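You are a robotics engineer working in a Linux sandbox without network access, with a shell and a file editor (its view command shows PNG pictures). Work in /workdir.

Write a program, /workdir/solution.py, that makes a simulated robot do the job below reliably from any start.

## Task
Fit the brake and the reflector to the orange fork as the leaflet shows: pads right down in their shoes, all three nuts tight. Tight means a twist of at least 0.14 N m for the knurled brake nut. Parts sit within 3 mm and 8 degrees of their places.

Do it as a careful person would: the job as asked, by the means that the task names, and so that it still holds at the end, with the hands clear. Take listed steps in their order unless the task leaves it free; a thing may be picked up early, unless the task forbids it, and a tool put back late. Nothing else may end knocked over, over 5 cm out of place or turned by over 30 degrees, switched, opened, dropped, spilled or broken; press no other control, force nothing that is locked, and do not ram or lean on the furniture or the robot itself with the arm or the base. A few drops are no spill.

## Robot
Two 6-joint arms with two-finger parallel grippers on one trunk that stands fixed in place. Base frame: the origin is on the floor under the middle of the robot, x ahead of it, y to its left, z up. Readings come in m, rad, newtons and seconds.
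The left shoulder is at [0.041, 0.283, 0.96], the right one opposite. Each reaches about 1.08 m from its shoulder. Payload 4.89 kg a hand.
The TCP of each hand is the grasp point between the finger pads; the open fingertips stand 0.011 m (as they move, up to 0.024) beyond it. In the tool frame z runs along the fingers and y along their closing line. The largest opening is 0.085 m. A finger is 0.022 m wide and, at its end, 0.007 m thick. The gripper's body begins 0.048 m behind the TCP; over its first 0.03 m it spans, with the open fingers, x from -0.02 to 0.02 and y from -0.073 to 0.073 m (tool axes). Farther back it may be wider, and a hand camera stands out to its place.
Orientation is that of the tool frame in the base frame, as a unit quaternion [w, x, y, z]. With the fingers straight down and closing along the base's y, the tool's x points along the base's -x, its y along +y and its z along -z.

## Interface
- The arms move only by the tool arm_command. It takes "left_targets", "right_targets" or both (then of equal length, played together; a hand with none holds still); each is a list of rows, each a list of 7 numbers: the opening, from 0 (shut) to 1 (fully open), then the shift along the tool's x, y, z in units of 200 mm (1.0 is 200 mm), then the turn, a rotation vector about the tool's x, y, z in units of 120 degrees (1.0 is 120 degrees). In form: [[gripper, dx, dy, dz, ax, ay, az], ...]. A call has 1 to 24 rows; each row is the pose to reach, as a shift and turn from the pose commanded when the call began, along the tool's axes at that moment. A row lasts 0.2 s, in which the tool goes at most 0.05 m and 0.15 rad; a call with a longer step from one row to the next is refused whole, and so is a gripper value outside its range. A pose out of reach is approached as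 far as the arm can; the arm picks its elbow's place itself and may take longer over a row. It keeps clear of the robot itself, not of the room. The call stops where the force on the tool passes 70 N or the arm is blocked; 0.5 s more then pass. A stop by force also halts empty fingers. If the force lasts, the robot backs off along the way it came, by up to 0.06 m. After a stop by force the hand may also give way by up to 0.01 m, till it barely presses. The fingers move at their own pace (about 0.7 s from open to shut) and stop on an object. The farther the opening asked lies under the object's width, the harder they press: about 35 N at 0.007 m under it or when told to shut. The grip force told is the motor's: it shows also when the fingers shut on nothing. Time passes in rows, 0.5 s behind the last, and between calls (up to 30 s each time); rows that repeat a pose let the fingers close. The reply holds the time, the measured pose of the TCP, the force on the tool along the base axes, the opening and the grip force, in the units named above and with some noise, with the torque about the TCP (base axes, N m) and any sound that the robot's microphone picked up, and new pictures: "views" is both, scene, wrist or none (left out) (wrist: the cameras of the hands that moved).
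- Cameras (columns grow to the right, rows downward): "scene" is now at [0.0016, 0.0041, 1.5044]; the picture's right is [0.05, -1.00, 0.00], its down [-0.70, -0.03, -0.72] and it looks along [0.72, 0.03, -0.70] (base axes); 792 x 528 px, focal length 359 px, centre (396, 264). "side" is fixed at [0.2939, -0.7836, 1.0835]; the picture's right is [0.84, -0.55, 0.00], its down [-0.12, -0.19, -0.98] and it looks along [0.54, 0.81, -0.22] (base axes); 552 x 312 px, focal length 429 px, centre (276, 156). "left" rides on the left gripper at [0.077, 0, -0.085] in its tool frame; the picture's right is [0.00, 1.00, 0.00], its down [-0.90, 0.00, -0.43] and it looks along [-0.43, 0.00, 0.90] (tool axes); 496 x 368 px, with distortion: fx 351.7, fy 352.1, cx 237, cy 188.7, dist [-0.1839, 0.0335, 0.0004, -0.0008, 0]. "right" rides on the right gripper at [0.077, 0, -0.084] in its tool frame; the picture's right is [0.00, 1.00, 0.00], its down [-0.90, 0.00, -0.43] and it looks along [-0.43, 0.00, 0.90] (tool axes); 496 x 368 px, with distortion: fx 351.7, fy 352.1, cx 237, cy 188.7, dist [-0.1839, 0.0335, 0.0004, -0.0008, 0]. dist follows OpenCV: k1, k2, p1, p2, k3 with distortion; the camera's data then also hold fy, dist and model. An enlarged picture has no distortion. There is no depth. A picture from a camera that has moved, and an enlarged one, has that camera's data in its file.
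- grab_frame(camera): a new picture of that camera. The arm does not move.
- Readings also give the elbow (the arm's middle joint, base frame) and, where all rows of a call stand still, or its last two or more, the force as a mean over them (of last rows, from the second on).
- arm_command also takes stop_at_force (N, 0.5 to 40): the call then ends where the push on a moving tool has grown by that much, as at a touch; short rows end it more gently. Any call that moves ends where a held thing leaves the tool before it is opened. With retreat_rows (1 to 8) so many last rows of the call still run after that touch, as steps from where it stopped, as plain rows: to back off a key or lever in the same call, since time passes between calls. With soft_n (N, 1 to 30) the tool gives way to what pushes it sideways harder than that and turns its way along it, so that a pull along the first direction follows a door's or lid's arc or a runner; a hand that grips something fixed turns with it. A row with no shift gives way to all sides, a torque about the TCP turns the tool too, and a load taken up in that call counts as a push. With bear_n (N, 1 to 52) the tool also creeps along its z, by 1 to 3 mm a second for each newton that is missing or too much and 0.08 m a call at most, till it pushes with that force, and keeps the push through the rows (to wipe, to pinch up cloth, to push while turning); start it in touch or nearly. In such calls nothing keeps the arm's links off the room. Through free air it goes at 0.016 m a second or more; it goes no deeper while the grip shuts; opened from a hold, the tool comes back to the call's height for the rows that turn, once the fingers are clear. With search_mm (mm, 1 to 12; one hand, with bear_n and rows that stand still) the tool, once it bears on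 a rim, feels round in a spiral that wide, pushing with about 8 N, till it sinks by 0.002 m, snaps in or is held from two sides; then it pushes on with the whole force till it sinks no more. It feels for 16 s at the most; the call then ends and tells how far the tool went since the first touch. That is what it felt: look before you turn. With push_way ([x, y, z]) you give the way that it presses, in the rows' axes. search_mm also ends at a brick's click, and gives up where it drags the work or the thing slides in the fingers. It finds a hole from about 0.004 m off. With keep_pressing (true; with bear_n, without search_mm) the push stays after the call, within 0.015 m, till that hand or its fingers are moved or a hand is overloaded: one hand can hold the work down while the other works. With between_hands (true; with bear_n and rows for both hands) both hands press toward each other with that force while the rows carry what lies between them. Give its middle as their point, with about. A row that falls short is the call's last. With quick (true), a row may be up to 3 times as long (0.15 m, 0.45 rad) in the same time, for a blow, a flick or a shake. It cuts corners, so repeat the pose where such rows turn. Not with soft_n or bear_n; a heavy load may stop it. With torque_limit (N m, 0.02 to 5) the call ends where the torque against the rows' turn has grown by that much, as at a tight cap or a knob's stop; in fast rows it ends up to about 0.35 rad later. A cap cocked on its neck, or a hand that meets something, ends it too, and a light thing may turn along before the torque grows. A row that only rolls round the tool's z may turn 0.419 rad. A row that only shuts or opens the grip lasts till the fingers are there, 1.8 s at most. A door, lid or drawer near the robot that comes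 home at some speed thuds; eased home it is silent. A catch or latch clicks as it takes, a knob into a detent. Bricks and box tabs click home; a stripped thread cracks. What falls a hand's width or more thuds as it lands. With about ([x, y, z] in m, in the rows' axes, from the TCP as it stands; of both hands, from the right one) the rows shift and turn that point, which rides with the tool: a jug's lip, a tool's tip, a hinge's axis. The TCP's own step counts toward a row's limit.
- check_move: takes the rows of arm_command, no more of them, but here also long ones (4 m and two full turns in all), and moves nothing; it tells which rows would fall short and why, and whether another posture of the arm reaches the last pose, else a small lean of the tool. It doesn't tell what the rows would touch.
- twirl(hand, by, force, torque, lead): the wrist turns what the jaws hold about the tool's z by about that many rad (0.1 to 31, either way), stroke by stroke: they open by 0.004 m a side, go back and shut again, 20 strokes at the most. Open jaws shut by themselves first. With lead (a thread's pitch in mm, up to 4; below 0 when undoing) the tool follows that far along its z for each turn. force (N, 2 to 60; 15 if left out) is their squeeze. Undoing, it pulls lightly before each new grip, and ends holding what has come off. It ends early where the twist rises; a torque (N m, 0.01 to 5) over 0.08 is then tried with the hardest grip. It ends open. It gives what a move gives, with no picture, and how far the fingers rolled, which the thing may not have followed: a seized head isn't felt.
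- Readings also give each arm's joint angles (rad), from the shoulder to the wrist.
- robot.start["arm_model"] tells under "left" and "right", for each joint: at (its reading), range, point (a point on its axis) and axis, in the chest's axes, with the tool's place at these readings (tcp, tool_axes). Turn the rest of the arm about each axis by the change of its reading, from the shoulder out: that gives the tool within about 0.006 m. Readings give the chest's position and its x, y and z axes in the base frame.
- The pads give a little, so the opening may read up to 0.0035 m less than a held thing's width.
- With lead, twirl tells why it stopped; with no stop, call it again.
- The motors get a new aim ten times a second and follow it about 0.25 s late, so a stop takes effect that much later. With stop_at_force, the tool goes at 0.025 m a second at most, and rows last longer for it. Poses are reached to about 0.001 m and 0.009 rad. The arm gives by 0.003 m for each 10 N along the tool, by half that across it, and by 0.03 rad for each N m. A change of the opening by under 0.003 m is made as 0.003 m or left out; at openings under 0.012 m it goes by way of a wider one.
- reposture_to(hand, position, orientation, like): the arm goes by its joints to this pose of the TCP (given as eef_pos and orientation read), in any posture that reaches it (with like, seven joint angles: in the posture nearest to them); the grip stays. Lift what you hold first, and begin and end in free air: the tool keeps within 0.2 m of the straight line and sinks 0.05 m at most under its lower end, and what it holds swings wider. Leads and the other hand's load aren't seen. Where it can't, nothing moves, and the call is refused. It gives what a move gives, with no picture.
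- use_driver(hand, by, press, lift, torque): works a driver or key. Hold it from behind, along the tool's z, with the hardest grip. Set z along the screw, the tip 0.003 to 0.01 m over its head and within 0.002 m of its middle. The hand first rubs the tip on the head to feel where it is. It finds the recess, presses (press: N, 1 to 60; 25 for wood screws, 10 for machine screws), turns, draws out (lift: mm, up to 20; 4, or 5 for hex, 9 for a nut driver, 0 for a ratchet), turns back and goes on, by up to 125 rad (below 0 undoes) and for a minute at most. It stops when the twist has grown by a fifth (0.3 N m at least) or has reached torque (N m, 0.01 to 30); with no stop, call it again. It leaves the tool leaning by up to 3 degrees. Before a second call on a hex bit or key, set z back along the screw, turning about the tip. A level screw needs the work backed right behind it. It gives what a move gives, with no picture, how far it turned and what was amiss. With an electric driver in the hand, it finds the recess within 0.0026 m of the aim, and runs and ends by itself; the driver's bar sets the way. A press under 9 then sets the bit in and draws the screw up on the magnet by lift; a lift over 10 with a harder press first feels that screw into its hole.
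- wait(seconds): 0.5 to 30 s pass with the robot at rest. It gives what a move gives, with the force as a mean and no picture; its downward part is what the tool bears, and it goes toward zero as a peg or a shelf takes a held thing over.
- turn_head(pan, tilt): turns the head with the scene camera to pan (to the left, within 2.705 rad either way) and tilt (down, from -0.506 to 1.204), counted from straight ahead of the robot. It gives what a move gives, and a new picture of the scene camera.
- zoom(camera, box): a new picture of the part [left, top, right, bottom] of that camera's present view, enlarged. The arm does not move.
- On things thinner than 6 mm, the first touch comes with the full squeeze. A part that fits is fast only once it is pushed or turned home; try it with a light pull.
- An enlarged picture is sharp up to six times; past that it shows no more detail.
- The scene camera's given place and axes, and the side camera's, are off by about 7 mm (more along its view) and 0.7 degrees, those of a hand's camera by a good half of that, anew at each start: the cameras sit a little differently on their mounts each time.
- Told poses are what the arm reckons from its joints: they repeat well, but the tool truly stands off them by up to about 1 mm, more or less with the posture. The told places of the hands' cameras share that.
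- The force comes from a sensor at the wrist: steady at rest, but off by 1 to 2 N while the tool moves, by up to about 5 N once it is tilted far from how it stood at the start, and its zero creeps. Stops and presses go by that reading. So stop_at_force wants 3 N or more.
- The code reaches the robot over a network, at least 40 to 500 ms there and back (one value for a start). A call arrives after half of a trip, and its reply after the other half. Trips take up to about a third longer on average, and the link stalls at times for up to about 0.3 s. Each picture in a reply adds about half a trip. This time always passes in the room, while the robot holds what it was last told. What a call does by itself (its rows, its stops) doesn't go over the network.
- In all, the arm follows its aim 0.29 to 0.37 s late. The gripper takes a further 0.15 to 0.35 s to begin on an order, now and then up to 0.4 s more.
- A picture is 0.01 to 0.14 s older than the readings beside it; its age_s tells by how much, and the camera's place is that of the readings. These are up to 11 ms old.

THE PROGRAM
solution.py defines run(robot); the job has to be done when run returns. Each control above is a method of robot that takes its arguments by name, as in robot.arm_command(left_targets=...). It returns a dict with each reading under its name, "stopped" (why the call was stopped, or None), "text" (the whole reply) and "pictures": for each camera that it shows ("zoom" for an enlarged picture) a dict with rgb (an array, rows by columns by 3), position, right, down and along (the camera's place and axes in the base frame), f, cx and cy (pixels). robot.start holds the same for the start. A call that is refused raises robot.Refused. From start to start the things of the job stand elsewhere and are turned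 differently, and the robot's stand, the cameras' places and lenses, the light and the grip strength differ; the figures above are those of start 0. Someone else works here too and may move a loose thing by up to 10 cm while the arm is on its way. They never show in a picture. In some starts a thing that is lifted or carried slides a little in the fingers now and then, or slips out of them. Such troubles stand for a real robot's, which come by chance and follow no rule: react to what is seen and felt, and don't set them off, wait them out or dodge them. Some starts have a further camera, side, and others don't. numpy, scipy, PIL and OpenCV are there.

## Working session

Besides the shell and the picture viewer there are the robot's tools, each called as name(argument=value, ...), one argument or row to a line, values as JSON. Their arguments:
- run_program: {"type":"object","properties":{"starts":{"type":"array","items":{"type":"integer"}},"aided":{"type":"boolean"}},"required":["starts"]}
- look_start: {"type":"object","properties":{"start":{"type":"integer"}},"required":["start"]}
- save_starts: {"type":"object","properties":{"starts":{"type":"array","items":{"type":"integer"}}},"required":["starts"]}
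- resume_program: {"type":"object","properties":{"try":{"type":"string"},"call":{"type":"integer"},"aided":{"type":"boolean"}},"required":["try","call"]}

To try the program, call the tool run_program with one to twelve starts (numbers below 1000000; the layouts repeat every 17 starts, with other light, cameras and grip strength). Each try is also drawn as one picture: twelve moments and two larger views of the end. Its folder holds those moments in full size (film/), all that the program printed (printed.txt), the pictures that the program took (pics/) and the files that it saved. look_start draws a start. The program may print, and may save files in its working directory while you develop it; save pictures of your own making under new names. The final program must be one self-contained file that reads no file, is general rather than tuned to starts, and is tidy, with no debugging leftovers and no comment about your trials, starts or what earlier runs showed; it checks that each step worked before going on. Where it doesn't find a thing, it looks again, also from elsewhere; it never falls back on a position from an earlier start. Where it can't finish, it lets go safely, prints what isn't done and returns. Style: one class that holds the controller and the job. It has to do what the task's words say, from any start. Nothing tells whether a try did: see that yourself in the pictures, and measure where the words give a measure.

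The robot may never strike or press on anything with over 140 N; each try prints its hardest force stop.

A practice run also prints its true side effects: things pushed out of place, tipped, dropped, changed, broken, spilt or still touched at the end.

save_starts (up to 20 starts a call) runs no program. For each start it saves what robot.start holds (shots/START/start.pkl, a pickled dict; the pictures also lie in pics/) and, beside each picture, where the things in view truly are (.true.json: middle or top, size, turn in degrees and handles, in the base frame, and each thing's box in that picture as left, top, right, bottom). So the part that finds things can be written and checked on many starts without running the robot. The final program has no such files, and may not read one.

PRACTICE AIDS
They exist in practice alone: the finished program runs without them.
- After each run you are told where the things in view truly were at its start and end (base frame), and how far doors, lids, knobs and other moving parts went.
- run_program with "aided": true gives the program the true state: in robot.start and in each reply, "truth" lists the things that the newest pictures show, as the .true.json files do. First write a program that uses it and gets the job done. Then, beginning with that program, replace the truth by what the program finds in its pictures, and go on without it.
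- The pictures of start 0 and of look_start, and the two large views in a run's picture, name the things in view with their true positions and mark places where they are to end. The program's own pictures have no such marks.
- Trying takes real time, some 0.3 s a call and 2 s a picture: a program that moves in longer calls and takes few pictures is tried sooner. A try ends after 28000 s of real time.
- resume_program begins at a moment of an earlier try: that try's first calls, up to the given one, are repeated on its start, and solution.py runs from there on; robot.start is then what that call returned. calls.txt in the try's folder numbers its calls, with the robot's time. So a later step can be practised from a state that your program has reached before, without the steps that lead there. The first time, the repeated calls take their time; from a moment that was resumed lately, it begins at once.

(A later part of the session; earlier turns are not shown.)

```bash
cd /workdir; sed -n 380,719p src/e_job.py
```

```text
    def measure_load(self):
        """See how the part lies in the fingers. One view tells little along its line of sight, so that stays."""
        part, tool, (across, _, along) = self.load, self.tool(self.hand), PINCH - self.eye[self.hand][:3, 3]
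        guess, pinch, screens = tool @ self.grip, tool @ shift(*PINCH) @ turn(y=np.arctan2(across, along)), self.screens()
        view = self.look((guess @ part.middle)[:3, 3], part.size + 12)
        slid = fit_blob(view, part.shape, part.colour, guess, np.array([2.5, 0.6, 0.5, 0.03, 0.17, 0.13]), pinch)
        poses = np.array([fit([view], part.shape, pose, np.array([0.8, 0.6, 0.3, 0.01, 0.02, 0.03]), pinch, screens)[0]
                          for pose in (guess, slid)])
        gain = min(way * np.diff(edge_scores([view], part.shape, poses[::way], 0.4, screens))[0] for way in (1, -1))
        self.grip = inv(tool) @ poses[int(gain > 0.05)]

    def measure_base(self, base, views, point):
        """See where the fork, a stand or a fitted part is near a point."""
        if base is self.board:
            return
        is_part = any(base is part for part in self.parts)
        pose, score = fit(views, base.shape, self.kit @ base.pose,
                          np.array([1.5, 1.5, 0.8, 0, 0, 0.04 if is_part else 0.001]), shift(*point), self.screens(base))
        if score < 0.35:
            raise RuntimeError(f"the {base.name} can't be made out")
        if is_part:
            base.pose = inv(self.kit) @ pose
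        else:
            self.kit = pose @ inv(base.pose)

    def place_of(self, seat, height=0.0):
        return self.kit @ pose_on(seat, height)

    def height_over(self, seat):
        return (self.tool(self.hand) @ self.grip - self.place_of(seat))[2, 3]

    def check_seat(self, part, seat):
        """See how far down its way to a seat a part has come that was just let go."""
        point = (self.place_of(seat) @ part.middle)[:3, 3]
        self.opening[self.hand] = 70
        views = self.look_twice(self.aim[self.hand], point, part.size + 22)
        part.pose = pose_on(seat)
        self.measure_base(seat.base, views, point)
        part.pose, least = None, 0.42
        for height in np.arange(0, seat.depth / 2 + 6, 4):
            pose, score = self.measure_part(part, views, pose_on(seat, height), 1, 2, 0.02)
            if score > least:
                part.pose, least = pose, score + 0.05
            if least > 0.65:
                break
        if part.pose is None:
            self.lose(part, self.place_of(seat))

    # ---- handling

    def come_to(self, part, plan):
        """Bring the open hand over a part, and see where it lies now."""
        self.use(plan.hand)
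        middle = (part.pose @ part.middle)[:3, 3]
        views = self.inspect(middle, part.size + 14, 2, 170)
        tool = self.kit @ part.pose @ plan.turned @ plan.grasp
        self.opening[self.hand] = 70
        self.travel(self.way_off(tool)[-1], land=False)
        views.append(self.look(carry(self.kit, middle[None])[0], part.size + 10))
        pose, score = self.measure_part(part, views, part.pose, 2, 1, 0.01 if part.is_round else 0.05)
        if score < 0.38:
            self.lose(part, self.kit @ part.pose)
        part.pose = self.measure_part(part, views[-1:], pose, 0.6, 0.1, 0.002)[0] @ plan.turned

    def take(self, part, plan, seat):
        """Grip a part; a flat one on the board is taken with the fingertips down on the wood."""
        self.come_to(part, plan)
        tool = self.kit @ part.pose @ plan.grasp
        way = self.way_off(tool)[-4::-1]
        part.misses.append(part.pose @ plan.grasp)
        self.set_opening(plan.width + 6)
        self.settle(way[0], inv(plan.grasp), 0, 0.7)
        way, idle = self.lines(way @ inv(way[0]) @ self.aim[self.hand], 2.6), self.force()
        if self.follow(way, stop_at_force=5) and norm((self.tool(self.hand) - way[-1])[:3, 3]) > 2:
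            raise RuntimeError(f"the fingers met something beside the {part.name}")
        if heights(part, part.pose).max() < 7:
            self.bear_down(idle, 3)
        self.set_opening(0)
        self.load, self.width, self.origin = part, plan.width, make_seat(self.board, part.pose, 0)
        self.grip = twist(untwist(inv(self.tool(self.hand)) @ tool) * [1, 0, 1, 0, 1, 0]) @ inv(plan.grasp)
        for stand in (seat, *part.stands):
            if is_caught(part, stand):
                self.origin = make_seat(stand.base, stand.pose @ turn(z=offset(part, stand)[5]), stand.depth, stand.drop)

    def lift(self):
        """Take the held part off its stand, or draw it out from under the fork, where it is not to go back."""
        way = inv(self.kit) @ self.way_out(self.aim[self.hand])
        if len(way) > 1:
            self.origin.pose = shift(*(way[-1] - way[0])[:2, 3]) @ self.origin.pose
            self.follow(self.lines(self.kit @ way, 5.1))
        else:
            self.slide(self.origin, self.origin.depth + 15, 5)

    def line_up(self, seat, spin, aside):
        """Bring the held part right over a seat, by what the camera shows of both."""
        part, point = self.load, self.place_of(seat, seat.depth - 8)[:3, 3]
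        views = self.look_twice(self.place_of(seat, seat.depth + 12) @ spin @ inv(self.grip), point, 30 + part.size / 2)
        self.measure_load()
        self.measure_base(seat.base, views, point)
        home = pose_on(seat, seat.drop) @ spin @ inv(self.grip)
        if seat is not self.origin and self.clearance(self.hand, home, self.width, self.obstacles()) < -3:
            raise RuntimeError(f"the {part.name} has slid too far in the fingers")
        hover = shift(*aside) @ self.place_of(seat, seat.depth + 5) @ spin @ inv(self.grip)
        self.travel(shift(z=6) @ hover)
        self.settle(hover, self.grip, part.size / 2, 0.35 + part.size / 500)

    def slide(self, seat, height, step, **options):
        """Move the held part along its way to a seat, to this height over it."""
        way = (self.kit @ seat.base.pose)[:3, 2] * (height - self.height_over(seat))
        return self.move(shift(*way) @ self.aim[self.hand], step, **options)

    def bear_down(self, idle, force):
        """Press down in short steps, giving way to the side; says whether the part slid on."""
        caught = self.tool(self.hand)[2, 3]
        for _ in range(14):
            push = self.force() - idle
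            if push[2] > force:
                break
            if push[2] < 2 and self.tool(self.hand)[2, 3] < caught - 2.5:
                return True
            step = np.clip(0.15 * (force - push[2]), 0.6, 1.4)
            self.move(shift(*(0.12 * push[:2]).clip(-0.6, 0.6), -step) @ self.aim[self.hand])
        return False

    def insert(self, seat, push):
        """Lower the held part onto a seat; says whether it has gone so far that it may be let go."""
        idle = self.force()
        for _ in range(6):
            if not self.slide(seat, seat.drop if seat.drop and not seat.threaded else -5, 0.8, stop_at_force=4):
                break
            if self.height_over(seat) < seat.drop + 1.5 and not push:
                break
            if not self.bear_down(idle, max(push, 7)):
                break
        if seat.threaded:
            return self.catch_thread(seat, idle)
        return -4 < self.height_over(seat) < max(seat.drop + 3, seat.depth / 2)

    def catch_thread(self, seat, idle):
        """Turn the nut that rests on its stud; says whether it then holds against a light pull."""
        self.follow(swung(self.place_of(seat), self.aim[self.hand], 0, -FIRST_TURN))
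        for _ in range(7):
            self.move(shift(z=1.5) @ self.aim[self.hand])
            if (self.force() - idle)[2] < -3.5:
                return True
        return False

    def place(self, seat, spin):
        """Bring the held part onto a seat, feeling round a little at need; says whether it got there."""
        for count, aside in enumerate(((0, 0), (0, 0), (0.9, 0), (-0.9, 0), (0, 0.9), (0, -0.9))):
            if count:
                self.slide(seat, seat.depth + 10, 5)
            self.line_up(seat, spin, aside)
            if self.insert(seat, seat.push):
                return True
        return False

    def swing(self, turning, end, opening, **options):
        """Set the opening, then swing the hand round a nut's axis to this angle from mid stroke."""
        tool, aim = turning.axis @ turning.grasp, self.aim[self.hand]
        start = untwist(inv(turning.axis) @ aim @ inv(turning.grasp))[5]
        poses = [aim] * int(opening != self.opening[self.hand]) + list(swung(turning.axis, tool, start, end)[1:])
        self.play([(pose, opening) for pose in poses], **options)

    def run_down(self, turning, turns):
        """Turn a nut clockwise, stroke by stroke; a side pull from it shows where its axis truly is."""
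        self.swing(turning, -turning.swing, NUT_WIDTH + 6)
        idle = self.force()
        for _ in range(max(2, round(turns * np.pi / turning.swing))):
            self.swing(turning, turning.swing, NUT_WIDTH + 6)
            self.take_bearings(0.7)
            self.swing(turning, -turning.swing, 0, torque_limit=0.45)
            turning.axis = shift(*(0.04 * (self.force() - idle)[:2]).clip(-0.3, 0.3)) @ turning.axis

    def twist_held(self, turning):
        """The most twist that the nut takes as the fingers turn on it, less the sensor's own reading."""
        angles, twists = np.linspace(20, -20, 13) * DEG, []
        for opening in (NUT_WIDTH + 6, 0):
            self.swing(turning, angles[0], NUT_WIDTH + 6)
            for angle in angles:
                self.swing(turning, angle, opening)
                lever = (self.tool(self.hand) - turning.axis)[:3, 3] / 1000
                twists.append(self.reply[f"{self.hand}_torque"][2] + np.cross(lever, self.force())[2])
        idle, gripping = np.reshape(twists, (2, -1))
        return np.convolve(gripping - np.polyval(np.polyfit(angles, idle, 1), angles), np.ones(3) / 3, "valid").max()

    def reach_nut(self, nut, seat):
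        """Bring the open fingers round a nut on its stud; gives the plan for turning it."""
        plan = self.plan_strokes(nut, seat)
        self.use(plan.hand)
        views = self.inspect(nut.pose[:3, 3], 35, 3, 170)
        self.measure_base(seat.base, views, (self.kit @ nut.pose)[:3, 3])
        pose, score = self.measure_part(nut, views, nut.pose, 1, 2, 0)
        if score < 0.42:
            self.lose(nut, self.kit @ nut.pose)
        nut.pose = pose
        plan.axis = self.kit @ shift(*pose[:2, 3], pose_on(seat)[2, 3])
        self.opening[self.hand] = NUT_WIDTH + 8
        self.travel(shift(z=20) @ plan.axis @ plan.grasp)
        if self.move(plan.axis @ plan.grasp, 2.5, stop_at_force=5):
            raise RuntimeError("the fingers met something beside the nut")
        return plan

    def screw(self, nut, seat):
        """Run a nut down its thread and tighten it with the hardest grip; says whether it is down and fast."""
        turning = self.reach_nut(nut, seat)
        for turns in (offset(nut, seat)[2] / PITCH + 0.7, 1.2, 1.2):
            if nut.twist < SURELY_TIGHT:
                self.run_down(turning, turns)
                nut.twist = max(nut.twist, self.twist_held(turning))
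        self.draw_off(NUT_WIDTH)
        self.check_seat(nut, seat)
        return nut.twist > 0.7 * TIGHT and offset(nut, seat)[2] < 2.5

    def draw_off(self, width):
        """Open the fingers from a thing of this width and take them away."""
        self.set_opening(width + 6)
        self.follow(self.way_off(self.aim[self.hand])[1:-1])

    def let_go(self, seat):
        """Open the fingers from the held part, and see how it has come to lie on this seat."""
        part, self.load = self.load, None
        part.pose = inv(self.kit) @ self.tool(self.hand) @ self.grip
        if seat is not self.origin:
            part.misses.clear()
        self.draw_off(self.width)
        self.check_seat(part, seat)

    def carry_on(self, part, seat):
        """Carry a part to its seat, or to where it can be gripped better for that."""
        plan, part.nudges = self.route(part, seat), 0
        if plan is None:
            self.lose(part, self.kit @ part.pose, "can't be gripped where it lies")
        self.take(part, plan, seat)
        self.lift()
        if not self.place(plan.seat, plan.spin):
            raise RuntimeError(f"the {part.name} won't go into its place")
        self.let_go(plan.seat)

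    def nudge(self, part, seat):
        """Grip a part that is on its way down to its seat, turn it true and press it home."""
        part.nudges += 1
        plan = self.plan(part, self.pickings(part, part.pose), self.placings(part, seat))
        if plan is not None:
            self.take(part, plan, seat)
            askew = 0 if part.is_round else offset(part, seat)[5]
            self.follow(swung(self.place_of(seat), self.aim[self.hand], 0, -askew, 0.02))
            self.insert(seat, seat.push * (1 + part.nudges))
            self.let_go(seat)

    def recover(self):
        """After a mishap, back off, measure the kit anew, and put back what is still held."""
        self.take_bearings(0)
        if self.load is None:
            self.draw_off(min(self.gap(self.hand), 79))
        else:
            self.move(shift(z=50) @ self.aim[self.hand], 5, stop_at_force=15)
        self.find_kit()
        if self.load is not None:
            self.place(self.origin, np.eye(4))
            self.let_go(self.origin)

    def advance(self, part, seat):
        """Take the next step in fitting a part; says whether it is fitted."""
        if part.pose is None:
            self.search(part, seat)
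        if is_on(part, seat):
            return not seat.threaded or self.screw(part, seat)
        if is_caught(part, seat) and part.nudges < 2 and not seat.threaded:
            self.nudge(part, seat)
        else:
            self.carry_on(part, seat)
        return False

    def put_on(self, part, seat):
        """Fit a part, going on after each mishap."""
        trouble, part.fitted, part.nudges = None, False, 0
        for _ in range(18):
            try:
                if trouble is not None:
                    self.recover()
                trouble = None
                part.fitted = self.advance(part, seat)
                if part.fitted:
                    return
            except (RuntimeError, self.robot.Refused) as error:
                trouble = error
        raise RuntimeError(trouble or f"the {part.name} won't go right down")

    # ---- the job

    def steps(self):
        """The leaflet's parts in order, each with its seat. An arm is set true again once it has its pad."""
        def on_studs(parts, z, **more):
            return [(part, make_seat(self.fork, stud @ shift(z=z), 43 - z, **more)) for part, stud in zip(parts, (FAR, NEAR))]

        arms = on_studs(self.arms, 0, play=2.2, slew=1.5 * DEG)
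        pads = [(part, make_seat(arm, shift(30, 23.4 * side, -33) @ turn(z=(side < 0) * np.pi), 49, push=10, play=2.2))
                for part, arm, side in zip(self.pads, self.arms, (-1, 1))]
        return [*arms, pads[0], arms[0], pads[1], arms[1],
                *on_studs(self.washers, 16, drop=9, play=4), *on_studs(self.sleeves, 18, drop=2),
                (self.booster, make_seat(self.fork, shift(z=96), 13)),
                *on_studs(self.nuts, 35, drop=5, play=9, threaded=True),
                (self.reflector, make_seat(self.fork, CROWN, 13, play=2.5, slew=5 * DEG)),
                (self.nuts[2], make_seat(self.fork, CROWN @ shift(z=3), 10, drop=5, play=9, threaded=True))]

    def lay_down(self):
        """Lower what is still held till it touches, and open the fingers."""
        if self.load is not None:
            self.move(shift(z=-400) @ self.aim[self.hand], 4, stop_at_force=4)
            self.load = None
            self.draw_off(self.width)

    def give_up(self, why):
        """Let go safely, take the hands away and say what isn't done."""
        for action in [self.recover] * (self.load is not None) + [self.lay_down, self.park]:
            with contextlib.suppress(RuntimeError, self.robot.Refused):
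                action()
        print(f"Stopped: {why}. Not fitted:", ", ".join(part.name for part in self.parts if not part.fitted))

    def work(self):
        """Do the leaflet's steps in order, then take the hands away."""
        steps = self.steps()
        try:
            self.survey()
            for done, (part, seat) in enumerate(steps, 1):
                self.put_on(part, seat)
                if not any(later.base is part for _, later in steps[done:]):
                    part.pose = pose_on(seat)
            self.park()
        except Exception as trouble:
            self.give_up(trouble)
        for nut in self.nuts:
            if nut.fitted and nut.twist < TIGHT:
                print(f"A nut may not be tight: the fingers slipped on it at {nut.twist:.3f} N m.")


def run(robot):
    BrakeFitter(robot).work()
```

```bash
cd /workdir; cat src/d_control.py; cat src/b_kit.py
```

```text
# ------------------------------------------------------------------ the robot and the job

class BrakeFitter:
    """Drives the two arms and does the leaflet's steps. A RuntimeError tells of a mishap."""

    def __init__(self, robot):
        self.robot, self.reply = robot, robot.start
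        self.aim = {hand: self.tool(hand) for hand in HANDS}
        self.opening = {hand: self.gap(hand) for hand in HANDS}
        self.lens = {hand: robot.start["pictures"][hand] for hand in HANDS}
        self.eye = {hand: inv(self.tool(hand)) @ make_view(self.lens[hand]).told for hand in HANDS}
        self.mount = {hand: np.eye(4) for hand in HANDS}
        self.hand = self.kit = self.load = self.grip = self.width = self.origin = None
        self.lay_out()

    # ---- readings

    def tool(self, hand):
        w, x, y, z = self.reply[f"{hand}_orientation"]
        return twist(np.r_[1000 * np.array(self.reply[f"{hand}_eef_pos"]), Rotation.from_quat([x, y, z, w]).as_rotvec()])

    def gap(self, hand):
        return 1000 * self.reply[f"{hand}_finger_gap"]

    def force(self):
        return np.array(self.reply[f"{self.hand}_wrist_force"])

    # ---- motion of the hand in use

    def play(self, steps, **options):
        """Go through pairs of a tool pose and an opening; says whether one of the options stopped that."""
        hand = self.hand
        for first in range(0, len(steps), 18):
            batch, back = steps[first:first + 18], inv(self.aim[hand])
            if first:
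                batch = [(pose, self.opening[hand]) for pose in self.line(self.aim[hand], batch[0][0], 48)[:-1]] + batch
            rows = [[min(1.0, opening / 85), *(untwist(back @ pose) / np.repeat([200, 120 * DEG], 3)).tolist()]
                    for pose, opening in batch]
            self.reply = self.robot.arm_command(**{f"{hand}_targets": rows}, **options)
            self.aim[hand], self.opening[hand] = batch[-1]
            self.take_bearings(0 if self.reply["stopped"] else 5)
            if self.load is not None and abs(self.gap(hand) - self.width + 1) > 3.5:
                self.lose(self.load, self.tool(hand) @ self.grip)
            if self.reply["stopped"]:
                if not options:
                    raise RuntimeError(self.reply["stopped"])
                return True
        return False

    def take_bearings(self, tolerance):
        """Reckon from where the tool stands, if that is farther than this from where it was sent."""
        stray = untwist(inv(self.aim[self.hand]) @ self.tool(self.hand))
        if max(norm(stray[:3]), 100 * norm(stray[3:])) > tolerance:
            self.aim[self.hand] = self.tool(self.hand)

    def follow(self, poses, **options):
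        return self.play([(pose, self.opening[self.hand]) for pose in poses], **options)

    def line(self, start, goal, step=40):
        """Poses along a straight way, each within one row of the last."""
        way, swing = (goal - start)[:3, 3], untwist(inv(start) @ goal)[3:]
        count = int(max(norm(way) / step, norm(swing) / 0.13)) + 1
        return [shift(*way * part) @ start @ turn(*swing * part) for part in np.arange(1, count + 1) / count]

    def lines(self, stops, step):
        return [pose for a, b in zip(stops, stops[1:]) if abs(a - b).max() > 1e-3 for pose in self.line(a, b, step)]

    def move(self, goal, step=40, **options):
        return self.follow(self.line(self.aim[self.hand], goal, step), **options)

    def settle(self, goal, grip, size, tolerance):
        """Come down to the goal till a thing of this size, held with this grip, is right over its place."""
        aim, points = goal, carry(grip, np.array([[0, size, 0], [0, -size, 0]]))
        for _ in range(6):
            self.follow(self.line(self.aim[self.hand], shift(z=4) @ aim) + [shift(z=2) @ aim, aim])
            tool = self.tool(self.hand)
            miss = norm((carry(tool, points) - carry(goal, points))[:, :2], axis=1).max()
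            if miss < tolerance:
                break
            aim = self.aim[self.hand] @ twist(0.8 * untwist(inv(tool) @ goal))
        if miss > 2.5:
            raise RuntimeError("the hand can't get over its place")

    def set_opening(self, opening):
        self.play([(self.aim[self.hand], opening)])

    def crossing(self, start, goal):
        """Poses between two in free air, spinning the way round that the last joint allows."""
        leans, spins = [], []
        for pose in (start, goal):
            hinge = np.cross(-UP, pose[:3, 2])
            leans.append(unit(hinge) * np.arctan2(norm(hinge), -pose[2, 2]))
            upright = turn(*-leans[-1]) @ pose
            spins.append(np.arctan2(upright[1, 0], upright[0, 0]))
        way, swing = (goal - start)[:3, 3], leans[1] - leans[0]
        for spin in (spins[1] - spins[0] + np.pi) % (2 * np.pi) - np.pi + np.array([0, -2, 2]) * np.pi:
            count = int(max(norm(way) / 36, (norm(swing) + abs(spin)) / 0.13)) + 1
            poses = np.array([shift(*start[:3, 3] + way * part) @ turn(*leans[0] + swing * part)
                              @ turn(z=spins[0] + spin * part) @ turn(x=np.pi) for part in np.linspace(0, 1, count + 1)])
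            if abs(np.diff(posture(self.hand, poses)[0])).max() < 1.5:
                return poses
        raise RuntimeError("the wrist has no way to its next pose")

    def travel(self, goal, land=True):
        """Rise as far as needed, cross, and come down to the goal or stay clear above it."""
        start = self.aim[self.hand]
        level, cloud = self.crossing(start, goal), self.obstacles()
        gap, room = (85, 7) if self.load is None else (self.gap(self.hand), 11)
        for floor in min(start[2, 3], goal[2, 3]) + np.arange(0, 301, 15):
            poses = level.copy()
            poses[:, 2, 3] = np.maximum(poses[:, 2, 3], floor)
            for _ in range(40):
                poses[posture(self.hand, poses)[1] < 2, 0, 3] -= 3
            if self.kit is None or all(self.clearance(self.hand, inv(self.kit) @ pose, gap, cloud, self.load) > room
                                       for pose in [poses[-1], *self.lines(poses, 12)]):
                break
        self.follow(self.lines([start, *poses] + [goal] * land, 45))
        self.take_bearings(1)

    def use(self, hand):
        """Make this the hand in use, with the other one out of the way."""
        if self.hand not in (None, hand):
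            self.park()
        self.hand = hand

    def park(self):
        side = 1 if self.hand == "left" else -1
        self.travel(shift(560, 400 * side, 1040) @ leaning(0.2, -0.9 * side))

    # ---- keeping clear

    def things(self, *left_out):
        return [thing for thing in self.fixtures + self.parts
                if thing.pose is not None and not any(thing is other for other in (self.load, *left_out))]

    def obstacles(self, *left_out):
        return np.vstack([carry(thing.pose, thing.cloud) for thing in self.things(*left_out)])

    def clearance(self, hand, tool, gap, cloud, load=None):
        """About how far the hand and wrist stay from the cloud and the ground, all in the kit's frame.

        The ground counts as 1 mm lower, since the fingertips may touch it.
        """
        middles, halves, corners = hand_boxes(round(gap))
        joints = carry(inv(self.kit), wrist_joints(hand, self.kit @ tool))
        lowest = np.vstack([carry(tool, corners), joints - 62 * UP, joints + [62, 62, 0], joints - [62, 0, 0]])
        least = (lowest[:, 2] - ground(lowest)).min() + 1
        low = cloud[cloud[:, 2] > lowest[:, 2].min() - 12]
        if len(low):
            x, y, z = carry(inv(tool), low).T
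            near = (abs(x) < 112) & (abs(y) < 112) & (z < 36)
            near = np.array([x[near], abs(y[near]), z[near]])
            least = min(least, cdist(joints, low).min() - 62)
            least = (abs(near - middles[..., None]) - halves[..., None]).max(1).min(initial=least)
        if load is not None:
            least = min(least, heights(load, tool @ self.grip).min(), self.part_clearance(load, tool @ self.grip, cloud))
        return least

    def part_clearance(self, part, pose, cloud):
        near = carry(inv(pose), cloud[norm(cloud - (pose @ part.middle)[:3, 3], axis=1) < part.size + 15])
        return outside(part.shape.solids, near).min(initial=15)

    # ---- looking

    def look(self, point=None, half=None):
        """A view from the hand in use, whole or enlarged to show `half` mm each way from a point."""
        hand, lens = self.hand, self.lens[self.hand]
        size = np.array(lens["rgb"].shape[1::-1], float)
        centre = extent = size / 2
        if point is not None:
            local = carry(inv(self.tool(hand) @ self.eye[hand] @ self.mount[hand]), point[None])[0]
            flat = local[:2] / local[2]
            bent = flat * (1 + lens["dist"][0] * (flat @ flat) + lens["dist"][1] * (flat @ flat) ** 2)
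            extent = size * np.clip(lens["f"] * half / local[2] / size[1], 1 / 11, 0.5)
            centre = np.clip(bent * lens["f"] + [lens["cx"], lens["cy"]], extent, size - extent)
        shown = self.robot.zoom(camera=hand, box=[*(centre - extent).tolist(), *(centre + extent).tolist()])
        screens = [(fingers(self.gap(hand) - 1.6), self.tool(hand))]
        if self.load is not None:
            screens.append((self.load.shape, self.tool(hand) @ self.grip))
        return make_view(shown["pictures"]["zoom"], self.mount[hand], screens)

    def vantages(self, hand, point, distance):
        """Tool poses that the hand can take with its camera on a point, from unlike sides, and farther off at need."""
        side, cloud, unused = (-1 if hand == "left" else 1), self.obstacles(), list(VANTAGES)
        for back in (0, 50, 110, 180):
            for lean, heading, farther in list(unused):
                pose = leaning(lean * DEG, side * heading * DEG)
                pose = shift(*point - (pose @ self.eye[hand] @ shift(z=distance * (1 + farther) + back))[:3, 3]) @ pose
                if reach(hand, pose) > 4 and self.clearance(hand, inv(self.kit) @ pose, 85, cloud) > 20:
                    unused.remove((lean, heading, farther))
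                    yield pose

    def inspect(self, point, half, count, distance=210):
        """Views of a point of the kit's frame from several sides."""
        point, views = carry(self.kit, np.array([point]))[0], []
        if self.load is None:
            self.opening[self.hand] = 85
        for pose in itertools.islice(self.vantages(self.hand, point, distance), count):
            self.travel(pose)
            views.append(self.look(point, half))
        return views

    def look_twice(self, tool, point, half):
        """Two views of a point from either side of a tool pose, drawn back so that the fingers hide little."""
        views = []
        for back, aside in ((45, 30), (30, -25)):
            self.travel(shift(*aside * unit(tool[:2, 1]) - back * unit(tool[:2, 0])) @ tool, land=False)
            views.append(self.look(point, half))
        return views

    def screens(self, *left_out):
        """What on the board may hide a thing from the camera."""
        return [(thing.shape, self.kit @ thing.pose) for thing in self.things(*left_out)]


# ------------------------------------------------------------------ the kit

def brake_arm(side):
    """The cradle arm has its shoe on the side +1, the clamp arm on the side -1."""
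    pieces = [rod(11.5, 0, 16), rod(1.4, -3.3, 0, x=-9),
              prism([(0, -8.4), (42, -7.2), (42, 6.1), (0, 8.4)], 6.9, 16),
              prism([(42, -7.2), (102.5, 2.2), (102.5, 9.5), (42, 6.1)], 6.9, 16),
              prism(circle(3, 30, 11, 16), 4, 16.3, axes=(0, 2, 1)), box(25.6, 34.4, -13.6, -6, 6.5, 15.5),
              box(21, 39, 16.3, 19.5, -33, 16), box(21, 39, 16.3, 24.1, -35, -33),
              prism([(21, 19.5), (23.5, 19.5), (25, 24.1), (21, 24.1)], -33, 16),
              prism([(39, 19.5), (36.5, 19.5), (35, 24.1), (39, 24.1)], -33, 16),
              box(96, 107.7, 0, 11.8, 5.6, 17) if side > 0 else prism(circle(5.7, 97.6, 5.9, 6), 16, 19.8)]
    return moved(np.diag([1, side, 1, 1]), pieces) + [rim(circle(5.1), 16)]


def pad():
    whole = [(-6, -3.93), (6, -3.93), (3.8, 3.93), (-3.8, 3.93)]
    end = [(-4.8, -3.05), (4.8, -3.05), (2.55, 3.05), (-2.55, 3.05)]
    return [prism(end, 0, 1.8, whole), prism(whole, 2, 58), prism(whole, 58.2, 60, end)]


def booster():
    """Its holes count fourfold, since its outline tells little of how it is turned."""
    angles = np.linspace(-122, 122, 25) * DEG
    spine = np.c_[29.9 + 51.7 * np.cos(angles), 50 * np.sin(angles)]
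    out = 8.9 * unit(np.c_[50 * np.cos(angles), 51.7 * np.sin(angles)])
    inner, outer = spine - out, spine + out
    return ([prism([inner[i], outer[i], outer[i + 1], inner[i + 1]], 0, 5) for i in range(len(angles) - 1)]
            + [piece for y in (-42, 42) for piece in [rod(9, 0, 5, y=y)] + 4 * [rim(circle(3.5, y=y), 5)]])


def reflector():
    body = [(28, -22), (32, -26), (60, -26), (64, -22), (64, 22), (60, 26), (32, 26), (28, 22)]
    return [box(-9, 29, -9, 9, 0, 3), prism(body, 0, 8), box(30.4, 61.5, -23.5, 23.5, 8, 10.1),
            rim(circle(3.5), 3), rim(circle(2.95, 19), 3)]


def ring(radius, height):
    return [rod(radius, 0, height), rim(circle(3.95), height)]


def boss():
    return [box(-14, 12, -11, 11, -5, 0), rod(4, 0, 15.7), rod(3, 15.7, 41.2), rod(3, 41.2, 43, tip=2),
            rim(oblong(-11, -7, -2, 2), 0)]


def crown():
    return [box(-10, 52, -9.4, 9.4, -8, 0), rod(3, 0, 11.5), rod(3, 11.5, 13, tip=2), rod(2.5, 0, 5.5, x=19)]


def rest():
    return [rod(6, 0, 42), rod(4, 42, 50), box(69, 81, -15, 15, 0, 47)]


def pocket():
    return [box(-11, 11, -8.7, 8.7, 0, 14), rim(oblong(-7, 7, -4.7, 4.7), 14)]


def peg():
    return [rod(5.2, 0, 12), rod(2.6, 12, 14.5, tip=2.2)]


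def tubes(radius, height, *bends):
    """Level tubes from each point of the board to the next."""
    return [moved(shift(x0, y0, height) @ turn(z=np.arctan2(y1 - y0, x1 - x0)) @ turn(y=np.pi / 2),
                  [prism(circle(radius, corners=16), 0, np.hypot(x1 - x0, y1 - y0))])[0]
            for (x0, y0), (x1, y1) in zip(bends, bends[1:])]


def make_thing(name, pieces, pose, **more):
    """Something on the board, with a thinned cloud of its points for keeping clear of it."""
    shape = make_shape(pieces)
    cloud = shape.points[np.unique(np.round(shape.points / 2), axis=0, return_index=True)[1]]
    return Record(name=name, pieces=pieces, shape=shape, pose=pose, cloud=cloud, **more)


def make_part(name, pieces, colour, home, sites, stands=(), marks=((0, 0, 0),), sight=0.0, is_round=False, flip=None,
              lying=(np.eye(4),), propped=()):
    """A loose part. Each site is a frame between two faces to grip, with x across them, their distance and a cost.

    As it is fitted, the camera should see its marks, looking `sight` away from straight down. It is the same
    again after a `flip`. It rests on the board at the tilts `lying`, and against something at those `propped`.
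    """
    part = make_thing(name, pieces, home, colour=colour, sites=sites, stands=stands, marks=np.array(marks, float),
                      sight=sight, is_round=is_round, fitted=False, nudges=0, twist=0.0, last_seen=None, misses=[])
    part.filling = filling(part.shape, 70)
    part.middle = shift(*part.filling.mean(0))
    part.size = norm(part.shape.points - part.middle[:3, 3], axis=1).max()
    part.spins = np.array([turn(z=count * SPIN) for count in range(round(2 * np.pi / SPIN) if is_round else 1)])
    part.flips = [np.eye(4)] if flip is None else [np.eye(4), flip]
    part.lying, part.propped = ([shift(z=-carry(tilt @ inv(part.middle), part.cloud)[:, 2].min()) @ tilt @ inv(part.middle)
                                 for tilt in tilts] for tilts in (lying, propped))
    return part


def squared(part, pose):
    """The pose tipped about the part's middle to the nearest tilt at which it lies or stands."""
    alike = np.vstack([pose @ flip @ part.spins for flip in part.flips])
    ups = np.vstack([alike[:, :3, :3] @ lie[2, :3] for lie in part.lying + part.propped])
    up, middle = ups[ups[:, 2].argmax()], shift(*(pose @ part.middle)[:3, 3])
    return middle @ turn(*unit(np.cross(up, UP)) * np.arccos(min(up[2], 1))) @ inv(middle) @ pose


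def make_seat(base, pose, depth, drop=0.0, push=0.0, play=3.5, slew=np.pi, threaded=False):
    """A place on a base, reached straight down through `depth`.

    The last `drop` of that is left to gravity, or else the part is pushed home with `push` newtons.
    A part is on its seat when it shows no more than `play` above it and `slew` askew.
    """
    return Record(base=base, pose=pose, depth=depth, drop=drop, push=push, play=play, slew=slew, threaded=threaded)


def pose_on(seat, height=0.0):
    return seat.base.pose @ shift(z=height) @ seat.pose


def offset(part, seat):
    """The shift and the turn of a part from where it lies on a seat."""
    return untwist(inv(pose_on(seat)) @ part.pose)


def is_caught(part, seat):
    """Whether a part is so far down its way to a seat that it can't fall off."""
    off = offset(part, seat)
    return norm(off[:2]) < 3 and -4 < off[2] < seat.depth / 2 + 3


def is_on(part, seat):
    off = offset(part, seat)
    return norm(off[:2]) < 2 and -4 < off[2] < seat.play and abs(off[5]) <= seat.slew * (1 + part.nudges)


def ground(points, margin=4):
    """The height to stay above at these points of the kit's frame, allowing for clutter off the board."""
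    x, y = points[..., 0], points[..., 1]
    on_plate, on_board = ((abs(x - x0) < half_x + margin) & (abs(y - y0) < half_y + margin)
                          for x0, y0, half_x, half_y in ((20.5, 0, 210.5, 68), (0, -75, 420, 160)))
    zones = [abs(x - 110) > 800, y > 150, (abs(x) > 460) & (y > -60), on_plate, on_board]
    return np.select(zones, [1000, 260, 130, 6, 0], -9)


def heights(part, pose):
    """How far above the ground the points of a part lie, with the benefit of the doubt near an edge."""
    points = carry(pose, part.cloud)
    return points[:, 2] - ground(points, -3)


BENCH_HEIGHT = 740
NUT_WIDTH, PITCH = 18, 1
TIGHT, SURELY_TIGHT = 0.14, 0.165  # N m: the twist asked for, and the same with a margin for the sensor's noise
REGRIP_COST, MAKESHIFT_COST = 2, 3
ALONG_Y, ALONG_Z = turn(z=np.pi / 2), turn(y=np.pi / 2)  # these lay a frame's x along another axis
# Where on the finger pads a part may be held: across them, how far from their tips, and at what cost.
HOLDS = [(0, 4, 0.5), (0, 8, 0), (0, 14, 0), (6, 5, 0.3), (-6, 5, 0.3), (4, 7, 0.07), (-4, 7, 0.07),
         (8.5, 2, 1.5), (-8.5, 2, 1.5)]
TIP_HOLDS, CORNER_HOLDS = [(0, 1, 3.5)], [(11.2, 1.4, 4), (-11.2, 1.4, 4)]
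SPIN, FIRST_TURN = 7.5 * DEG, 30 * DEG
NEAR, FAR, CROWN = shift(0, -42, 66), shift(0, 42, 66), shift(135, 0, 68)
STUDS = moved(NEAR, boss()) + moved(FAR, boss()) + moved(CROWN, crown())
LEGS = [tube for side in (-1, 1) for tube in tubes(11.5, 48, *np.array(
    [(-220, 52), (55, 47), (100, 41), (115, 34), (124, 20), (126, 0)]) * [1, side])]
PLATE = [box(-190, 231, -68, 68, 0, 6)]
JIG = (LEGS + PLATE + tubes(19, 48, (120, 0), (150, 0)) + tubes(15, 48, (150, 0), (260, 0))
       + [box(75, 87, -7, 7, 6, 96), box(205, 219, -18, 18, 6, 66), box(201, 225, -22, 22, 6, 46)]
       + [box(-165, -137, y - 16, y + 16, 6, 68) for y in (-51, 51)]
       + [box(-260, -220, y - 4, y + 4, 34, 66) for y in (-52, 52)])
```

```bash
cd /workdir; cat src/a_geom.py; cat dev/sub.py
```

```text
"""Fit the rim brake and the reflector to the fork in its jig.

Lengths are in mm, angles in rad, and a pose is a 4 x 4 matrix. The kit's frame
lies on the board, midway between the two brake studs, with x toward the crown.
A part's frame lies at its leading end, with z up once it is fitted.
"""
import contextlib
import functools
import itertools
from types import SimpleNamespace as Record

import cv2
import numpy as np
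from numpy.linalg import inv, norm
from scipy.optimize import differential_evolution, least_squares
from scipy.spatial.distance import cdist
from scipy.spatial.transform import Rotation

HANDS = ("left", "right")
DEG = np.pi / 180
UP = np.array([0.0, 0.0, 1.0])
LEVEL = np.array([1, 1, 0, 0, 0, 1])  # the shifts and turns that are open to a thing on a table
PINCH = np.array([0.0, 0.0, 17.0])  # where the fingers hold a part, in the tool's frame
# From where a hand looks at things: its lean and inward heading in degrees, and the share added to the distance.
VANTAGES = [(25, 40, 0.2), (50, 35, -0.1), (45, 100, 0.15), (-5, 100, -0.1), (-5, 35, 0.1), (62, 70, 0.1),
            (62, 35, 0.25), (45, 65, -0.1), (25, 75, 0), (55, 5, 0), (75, 50, 0.1)]
SHOULDERS = {"left": np.array([60, 420, 960]), "right": np.array([60, -420, 960])}


# ------------------------------------------------------------------ poses and arms

def unit(v):
    return v / np.maximum(norm(v, axis=-1, keepdims=True), 1e-12)


def twist(values):
    """Poses from rows of a shift and a rotation vector."""
    values = np.asarray(values, float)
    poses = np.broadcast_to(np.eye(4), values.shape[:-1] + (4, 4)).copy()
    poses[..., :3, :3] = Rotation.from_rotvec(values[..., 3:]).as_matrix()
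    poses[..., :3, 3] = values[..., :3]
    return poses


def untwist(pose):
    return np.r_[pose[:3, 3], Rotation.from_matrix(pose[:3, :3]).as_rotvec()]


def shift(x=0.0, y=0.0, z=0.0):
    return twist([x, y, z, 0, 0, 0])


def turn(x=0.0, y=0.0, z=0.0):
    return twist([0, 0, 0, x, y, z])


def from_axes(x, y, z, origin):
    pose = np.eye(4)
    pose[:3] = np.column_stack([x, y, z, origin])
    left, _, right = np.linalg.svd(pose[:3, :3])
    pose[:3, :3] = left @ right
    return pose


def carry(pose, points):
    """Points given in a pose's frame, in the frame around it; takes a stack of poses too."""
    return points @ np.swapaxes(pose[..., :3, :3], -1, -2) + pose[..., None, :3, 3]


def swung(axis, pose, start, end, step=0.14):
    """A pose turned round the z of `axis` in even steps from one angle to another."""
    angles = np.linspace(start, end, int(abs(end - start) / step) + 2)
    return axis @ twist(np.outer(angles, [0, 0, 0, 0, 0, 1])) @ inv(axis) @ pose


def leaning(lean, heading):
    """The tool leaning toward a heading, its closing line level and its camera on top."""
    return turn(z=heading) @ turn(y=-lean) @ turn(x=np.pi)


def wrist_joints(hand, tools):
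    """Where the three joints of the wrist lie at these tool poses, from the hand back to the forearm."""
    side = 1 if hand == "right" else -1
    last = tools[..., :3, 3] - 242 * tools[..., :3, 2]
    way = last - SHOULDERS[hand]
    pan = np.arctan2(way[..., 1], way[..., 0]) - side * np.arcsin(np.minimum(1, 134 / norm(way[..., :2], axis=-1)))
    across = np.stack([-np.sin(pan), np.cos(pan), 0 * pan], -1)
    middle = last - 100 * unit(np.cross(tools[..., :3, 2], across))
    return np.stack([last, middle, middle - side * 134 * across], -2)


def posture(hand, tools):
    """The roll of the last joint at these tool poses, and the reach to spare (below 0: none)."""
    last, middle, first = np.moveaxis(wrist_joints(hand, tools), -2, 0)
    roll = np.arctan2(((last - middle) * tools[..., :3, 1]).sum(-1), ((middle - last) * tools[..., :3, 0]).sum(-1))
    bent = abs((unit(middle - first) * tools[..., :3, 2]).sum(-1)) < 0.92
    return roll, np.where(bent, 816 - norm(first - SHOULDERS[hand], axis=-1), -1.0)


def reach(hand, tools):
    """The reach to spare, or below 0 where the last joint is too near its stop."""
    roll, spare = posture(hand, tools)
    return np.where(abs(roll) < 2.95, spare, -1.0)


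# ------------------------------------------------------------------ shapes

def circle(radius, x=0.0, y=0.0, corners=32):
    angles = (np.arange(corners) + 0.5) * 2 * np.pi / corners
    return np.c_[x + radius * np.cos(angles), y + radius * np.sin(angles)]


def oblong(x0, x1, y0, y1):
    return np.array([(x0, y0), (x1, y0), (x1, y1), (x0, y1)], float)


def prism(outline, z0, z1, upper=None, axes=(0, 1, 2)):
    """A convex solid between two outlines."""
    ends = (outline, z0), (outline if upper is None else upper, z1)
    return [np.c_[np.array(flat, float), np.full(len(flat), z)][:, axes] for flat, z in ends]


def box(x0, x1, y0, y1, z0, z1):
    return prism(oblong(x0, x1, y0, y1), z0, z1)


def rod(radius, z0, z1, x=0.0, y=0.0, tip=None):
    return prism(circle(radius, x, y), z0, z1, circle(tip or radius, x, y))


def rim(outline, z):
    """An edge in an upward face, such as the mouth of a hole."""
    return prism(outline, z, z)[:1]


def moved(pose, pieces):
    return [[carry(pose, end) for end in piece] for piece in pieces]


def make_shape(pieces, step=1.5):
    """Convex solids, and points along their edges with the two faces that meet there."""
    solids, edges = [], []
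    for piece in pieces:
        low, high = piece[0], piece[-1]
        low_next, high_next, n = np.roll(low, -1, 0), np.roll(high, -1, 0), len(low)
        if len(piece) == 1:
            up = unit(np.cross(low[1] - low[0], low[2] - low[1]))
            edges += [(a, b, up, up, False, -1) for a, b in zip(low, low_next)]
            continue
        lid = np.cross(low[1] - low[0], low[2] - low[1])
        faces = unit(np.vstack([np.cross(low_next - low, high - low), lid, lid]))
        anchors, corners = np.vstack([low, low[0], high[0]]), np.vstack(piece)
        middle = corners.mean(0)
        faces *= np.sign(((anchors - middle) * faces).sum(1))[:, None]
        for i in range(n):
            edges += [(low[i], low_next[i], faces[i], faces[n], False, len(solids)),
                      (high[i], high_next[i], faces[i], faces[n + 1], False, len(solids)),
                      (low[i], high[i], faces[i], faces[(i - 1) % n], n > 12, len(solids))]
        solids.append(Record(faces=faces, levels=(faces * anchors).sum(1), corners=corners, middle=middle,
                             radius=norm(corners - middle, axis=1).max()))
    start, end, face_a, face_b, smooth, owner = (np.array(column) for column in zip(*edges))
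    counts = np.maximum(1, np.round(norm(end - start, axis=1) / step)).astype(int)
    edge = np.repeat(np.arange(len(start)), counts)
    part = np.concatenate([(np.arange(count) + 0.5) / count for count in counts])
    points = start[edge] + (end - start)[edge] * part[:, None]
    bare = np.ones(len(points), bool)
    for index, solid in enumerate(solids):
        bare &= np.isin(owner[edge], (index, -1)) | (outside([solid], points) > 0.1)
    edge = edge[bare]
    return Record(solids=solids, points=points[bare], along=unit(end - start)[edge],
                  face_a=face_a[edge], face_b=face_b[edge], smooth=smooth[edge])


def outside(solids, points):
    """About how far each point lies outside the solids."""
    return np.min([(points @ solid.faces.T - solid.levels).max(-1) for solid in solids], 0)


def filling(shape, count):
    """Points spread evenly through a shape."""
    cloud = np.random.default_rng(0).uniform(shape.points.min(0), shape.points.max(0), (40 * count, 3))
    return cloud[outside(shape.solids, cloud) < 0][:count]


def hidden(solids, points, eye):
    """Which points have one of the solids between themselves and the eye."""
    covered, rays = np.zeros(len(points), bool), unit(points - eye)
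    for solid in solids:
        offset = solid.middle - eye
        near = np.flatnonzero(offset @ offset - (rays @ offset) ** 2 < solid.radius ** 2)
        if len(near):
            rate = (eye - points[near]) @ solid.faces.T
            cross = (solid.levels - 0.08 - points[near] @ solid.faces.T) / np.where(rate, rate, 1e-9)
            covered[near] |= np.where(rate < 0, cross, 0).max(1).clip(0) < np.where(rate < 0, 1, cross).min(1)
    return covered


def finger_tip(gap):
    """How far the fingertips stand beyond the TCP."""
    return 24 - 13 * (max(gap - 10, 0) / 75) ** 2


def finger_boxes(gap):
    """The finger on the tool's +y side, as boxes."""
    tip, half = finger_tip(gap), gap / 2
    return [(-11, 11, half, half + 7, tip - 38, tip), (-8, 8, half, half + 14, tip - 50, tip - 9),
            (-20, 20, half, half + 27, -50, tip - 42)]


@functools.lru_cache(None)
def hand_boxes(gap):
    """The middles and half sizes of boxes round the +y side of a hand and its camera, and the whole hand's corners."""
    tip = finger_tip(gap)
    links = [(-8, 8, gap / 2, gap / 2 + 22, tip - 50, tip - 28), (-9, 9, 0, 34 + gap / 2.2, -78, tip - 46),
             (-20, 20, 0, 55 + gap / 5, -90, -50)]
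    boxes = np.array(finger_boxes(gap) + links + [(-38, 38, 0, 63, -165, -78), (40, 100, 0, 45, -118, -68),
                                                  (-46, 46, 0, 46, -290, -165)])
    middles, halves = (boxes[:, 1::2] + boxes[:, ::2]) / 2, (boxes[:, 1::2] - boxes[:, ::2]) / 2
    corners = (middles[:, None] + halves[:, None] * list(itertools.product((-1, 1), repeat=3))).reshape(-1, 3)
    return middles, halves, np.vstack([corners, corners * [1, -1, 1]])


def fingers(gap):
    finger = [box(*sides) for sides in finger_boxes(gap)]
    return make_shape(finger + moved(turn(z=np.pi), finger), 50)
def sub(f,a,b):
    f='/workdir/src/'+{'a':'a_geom','b':'b_kit','c':'c_vision','d':'d_control','e':'e_job'}[f]+'.py'
    s=open(f).read();assert s.count(a)==1,(f,a,s.count(a));open(f,'w').write(s.replace(a,b))
```

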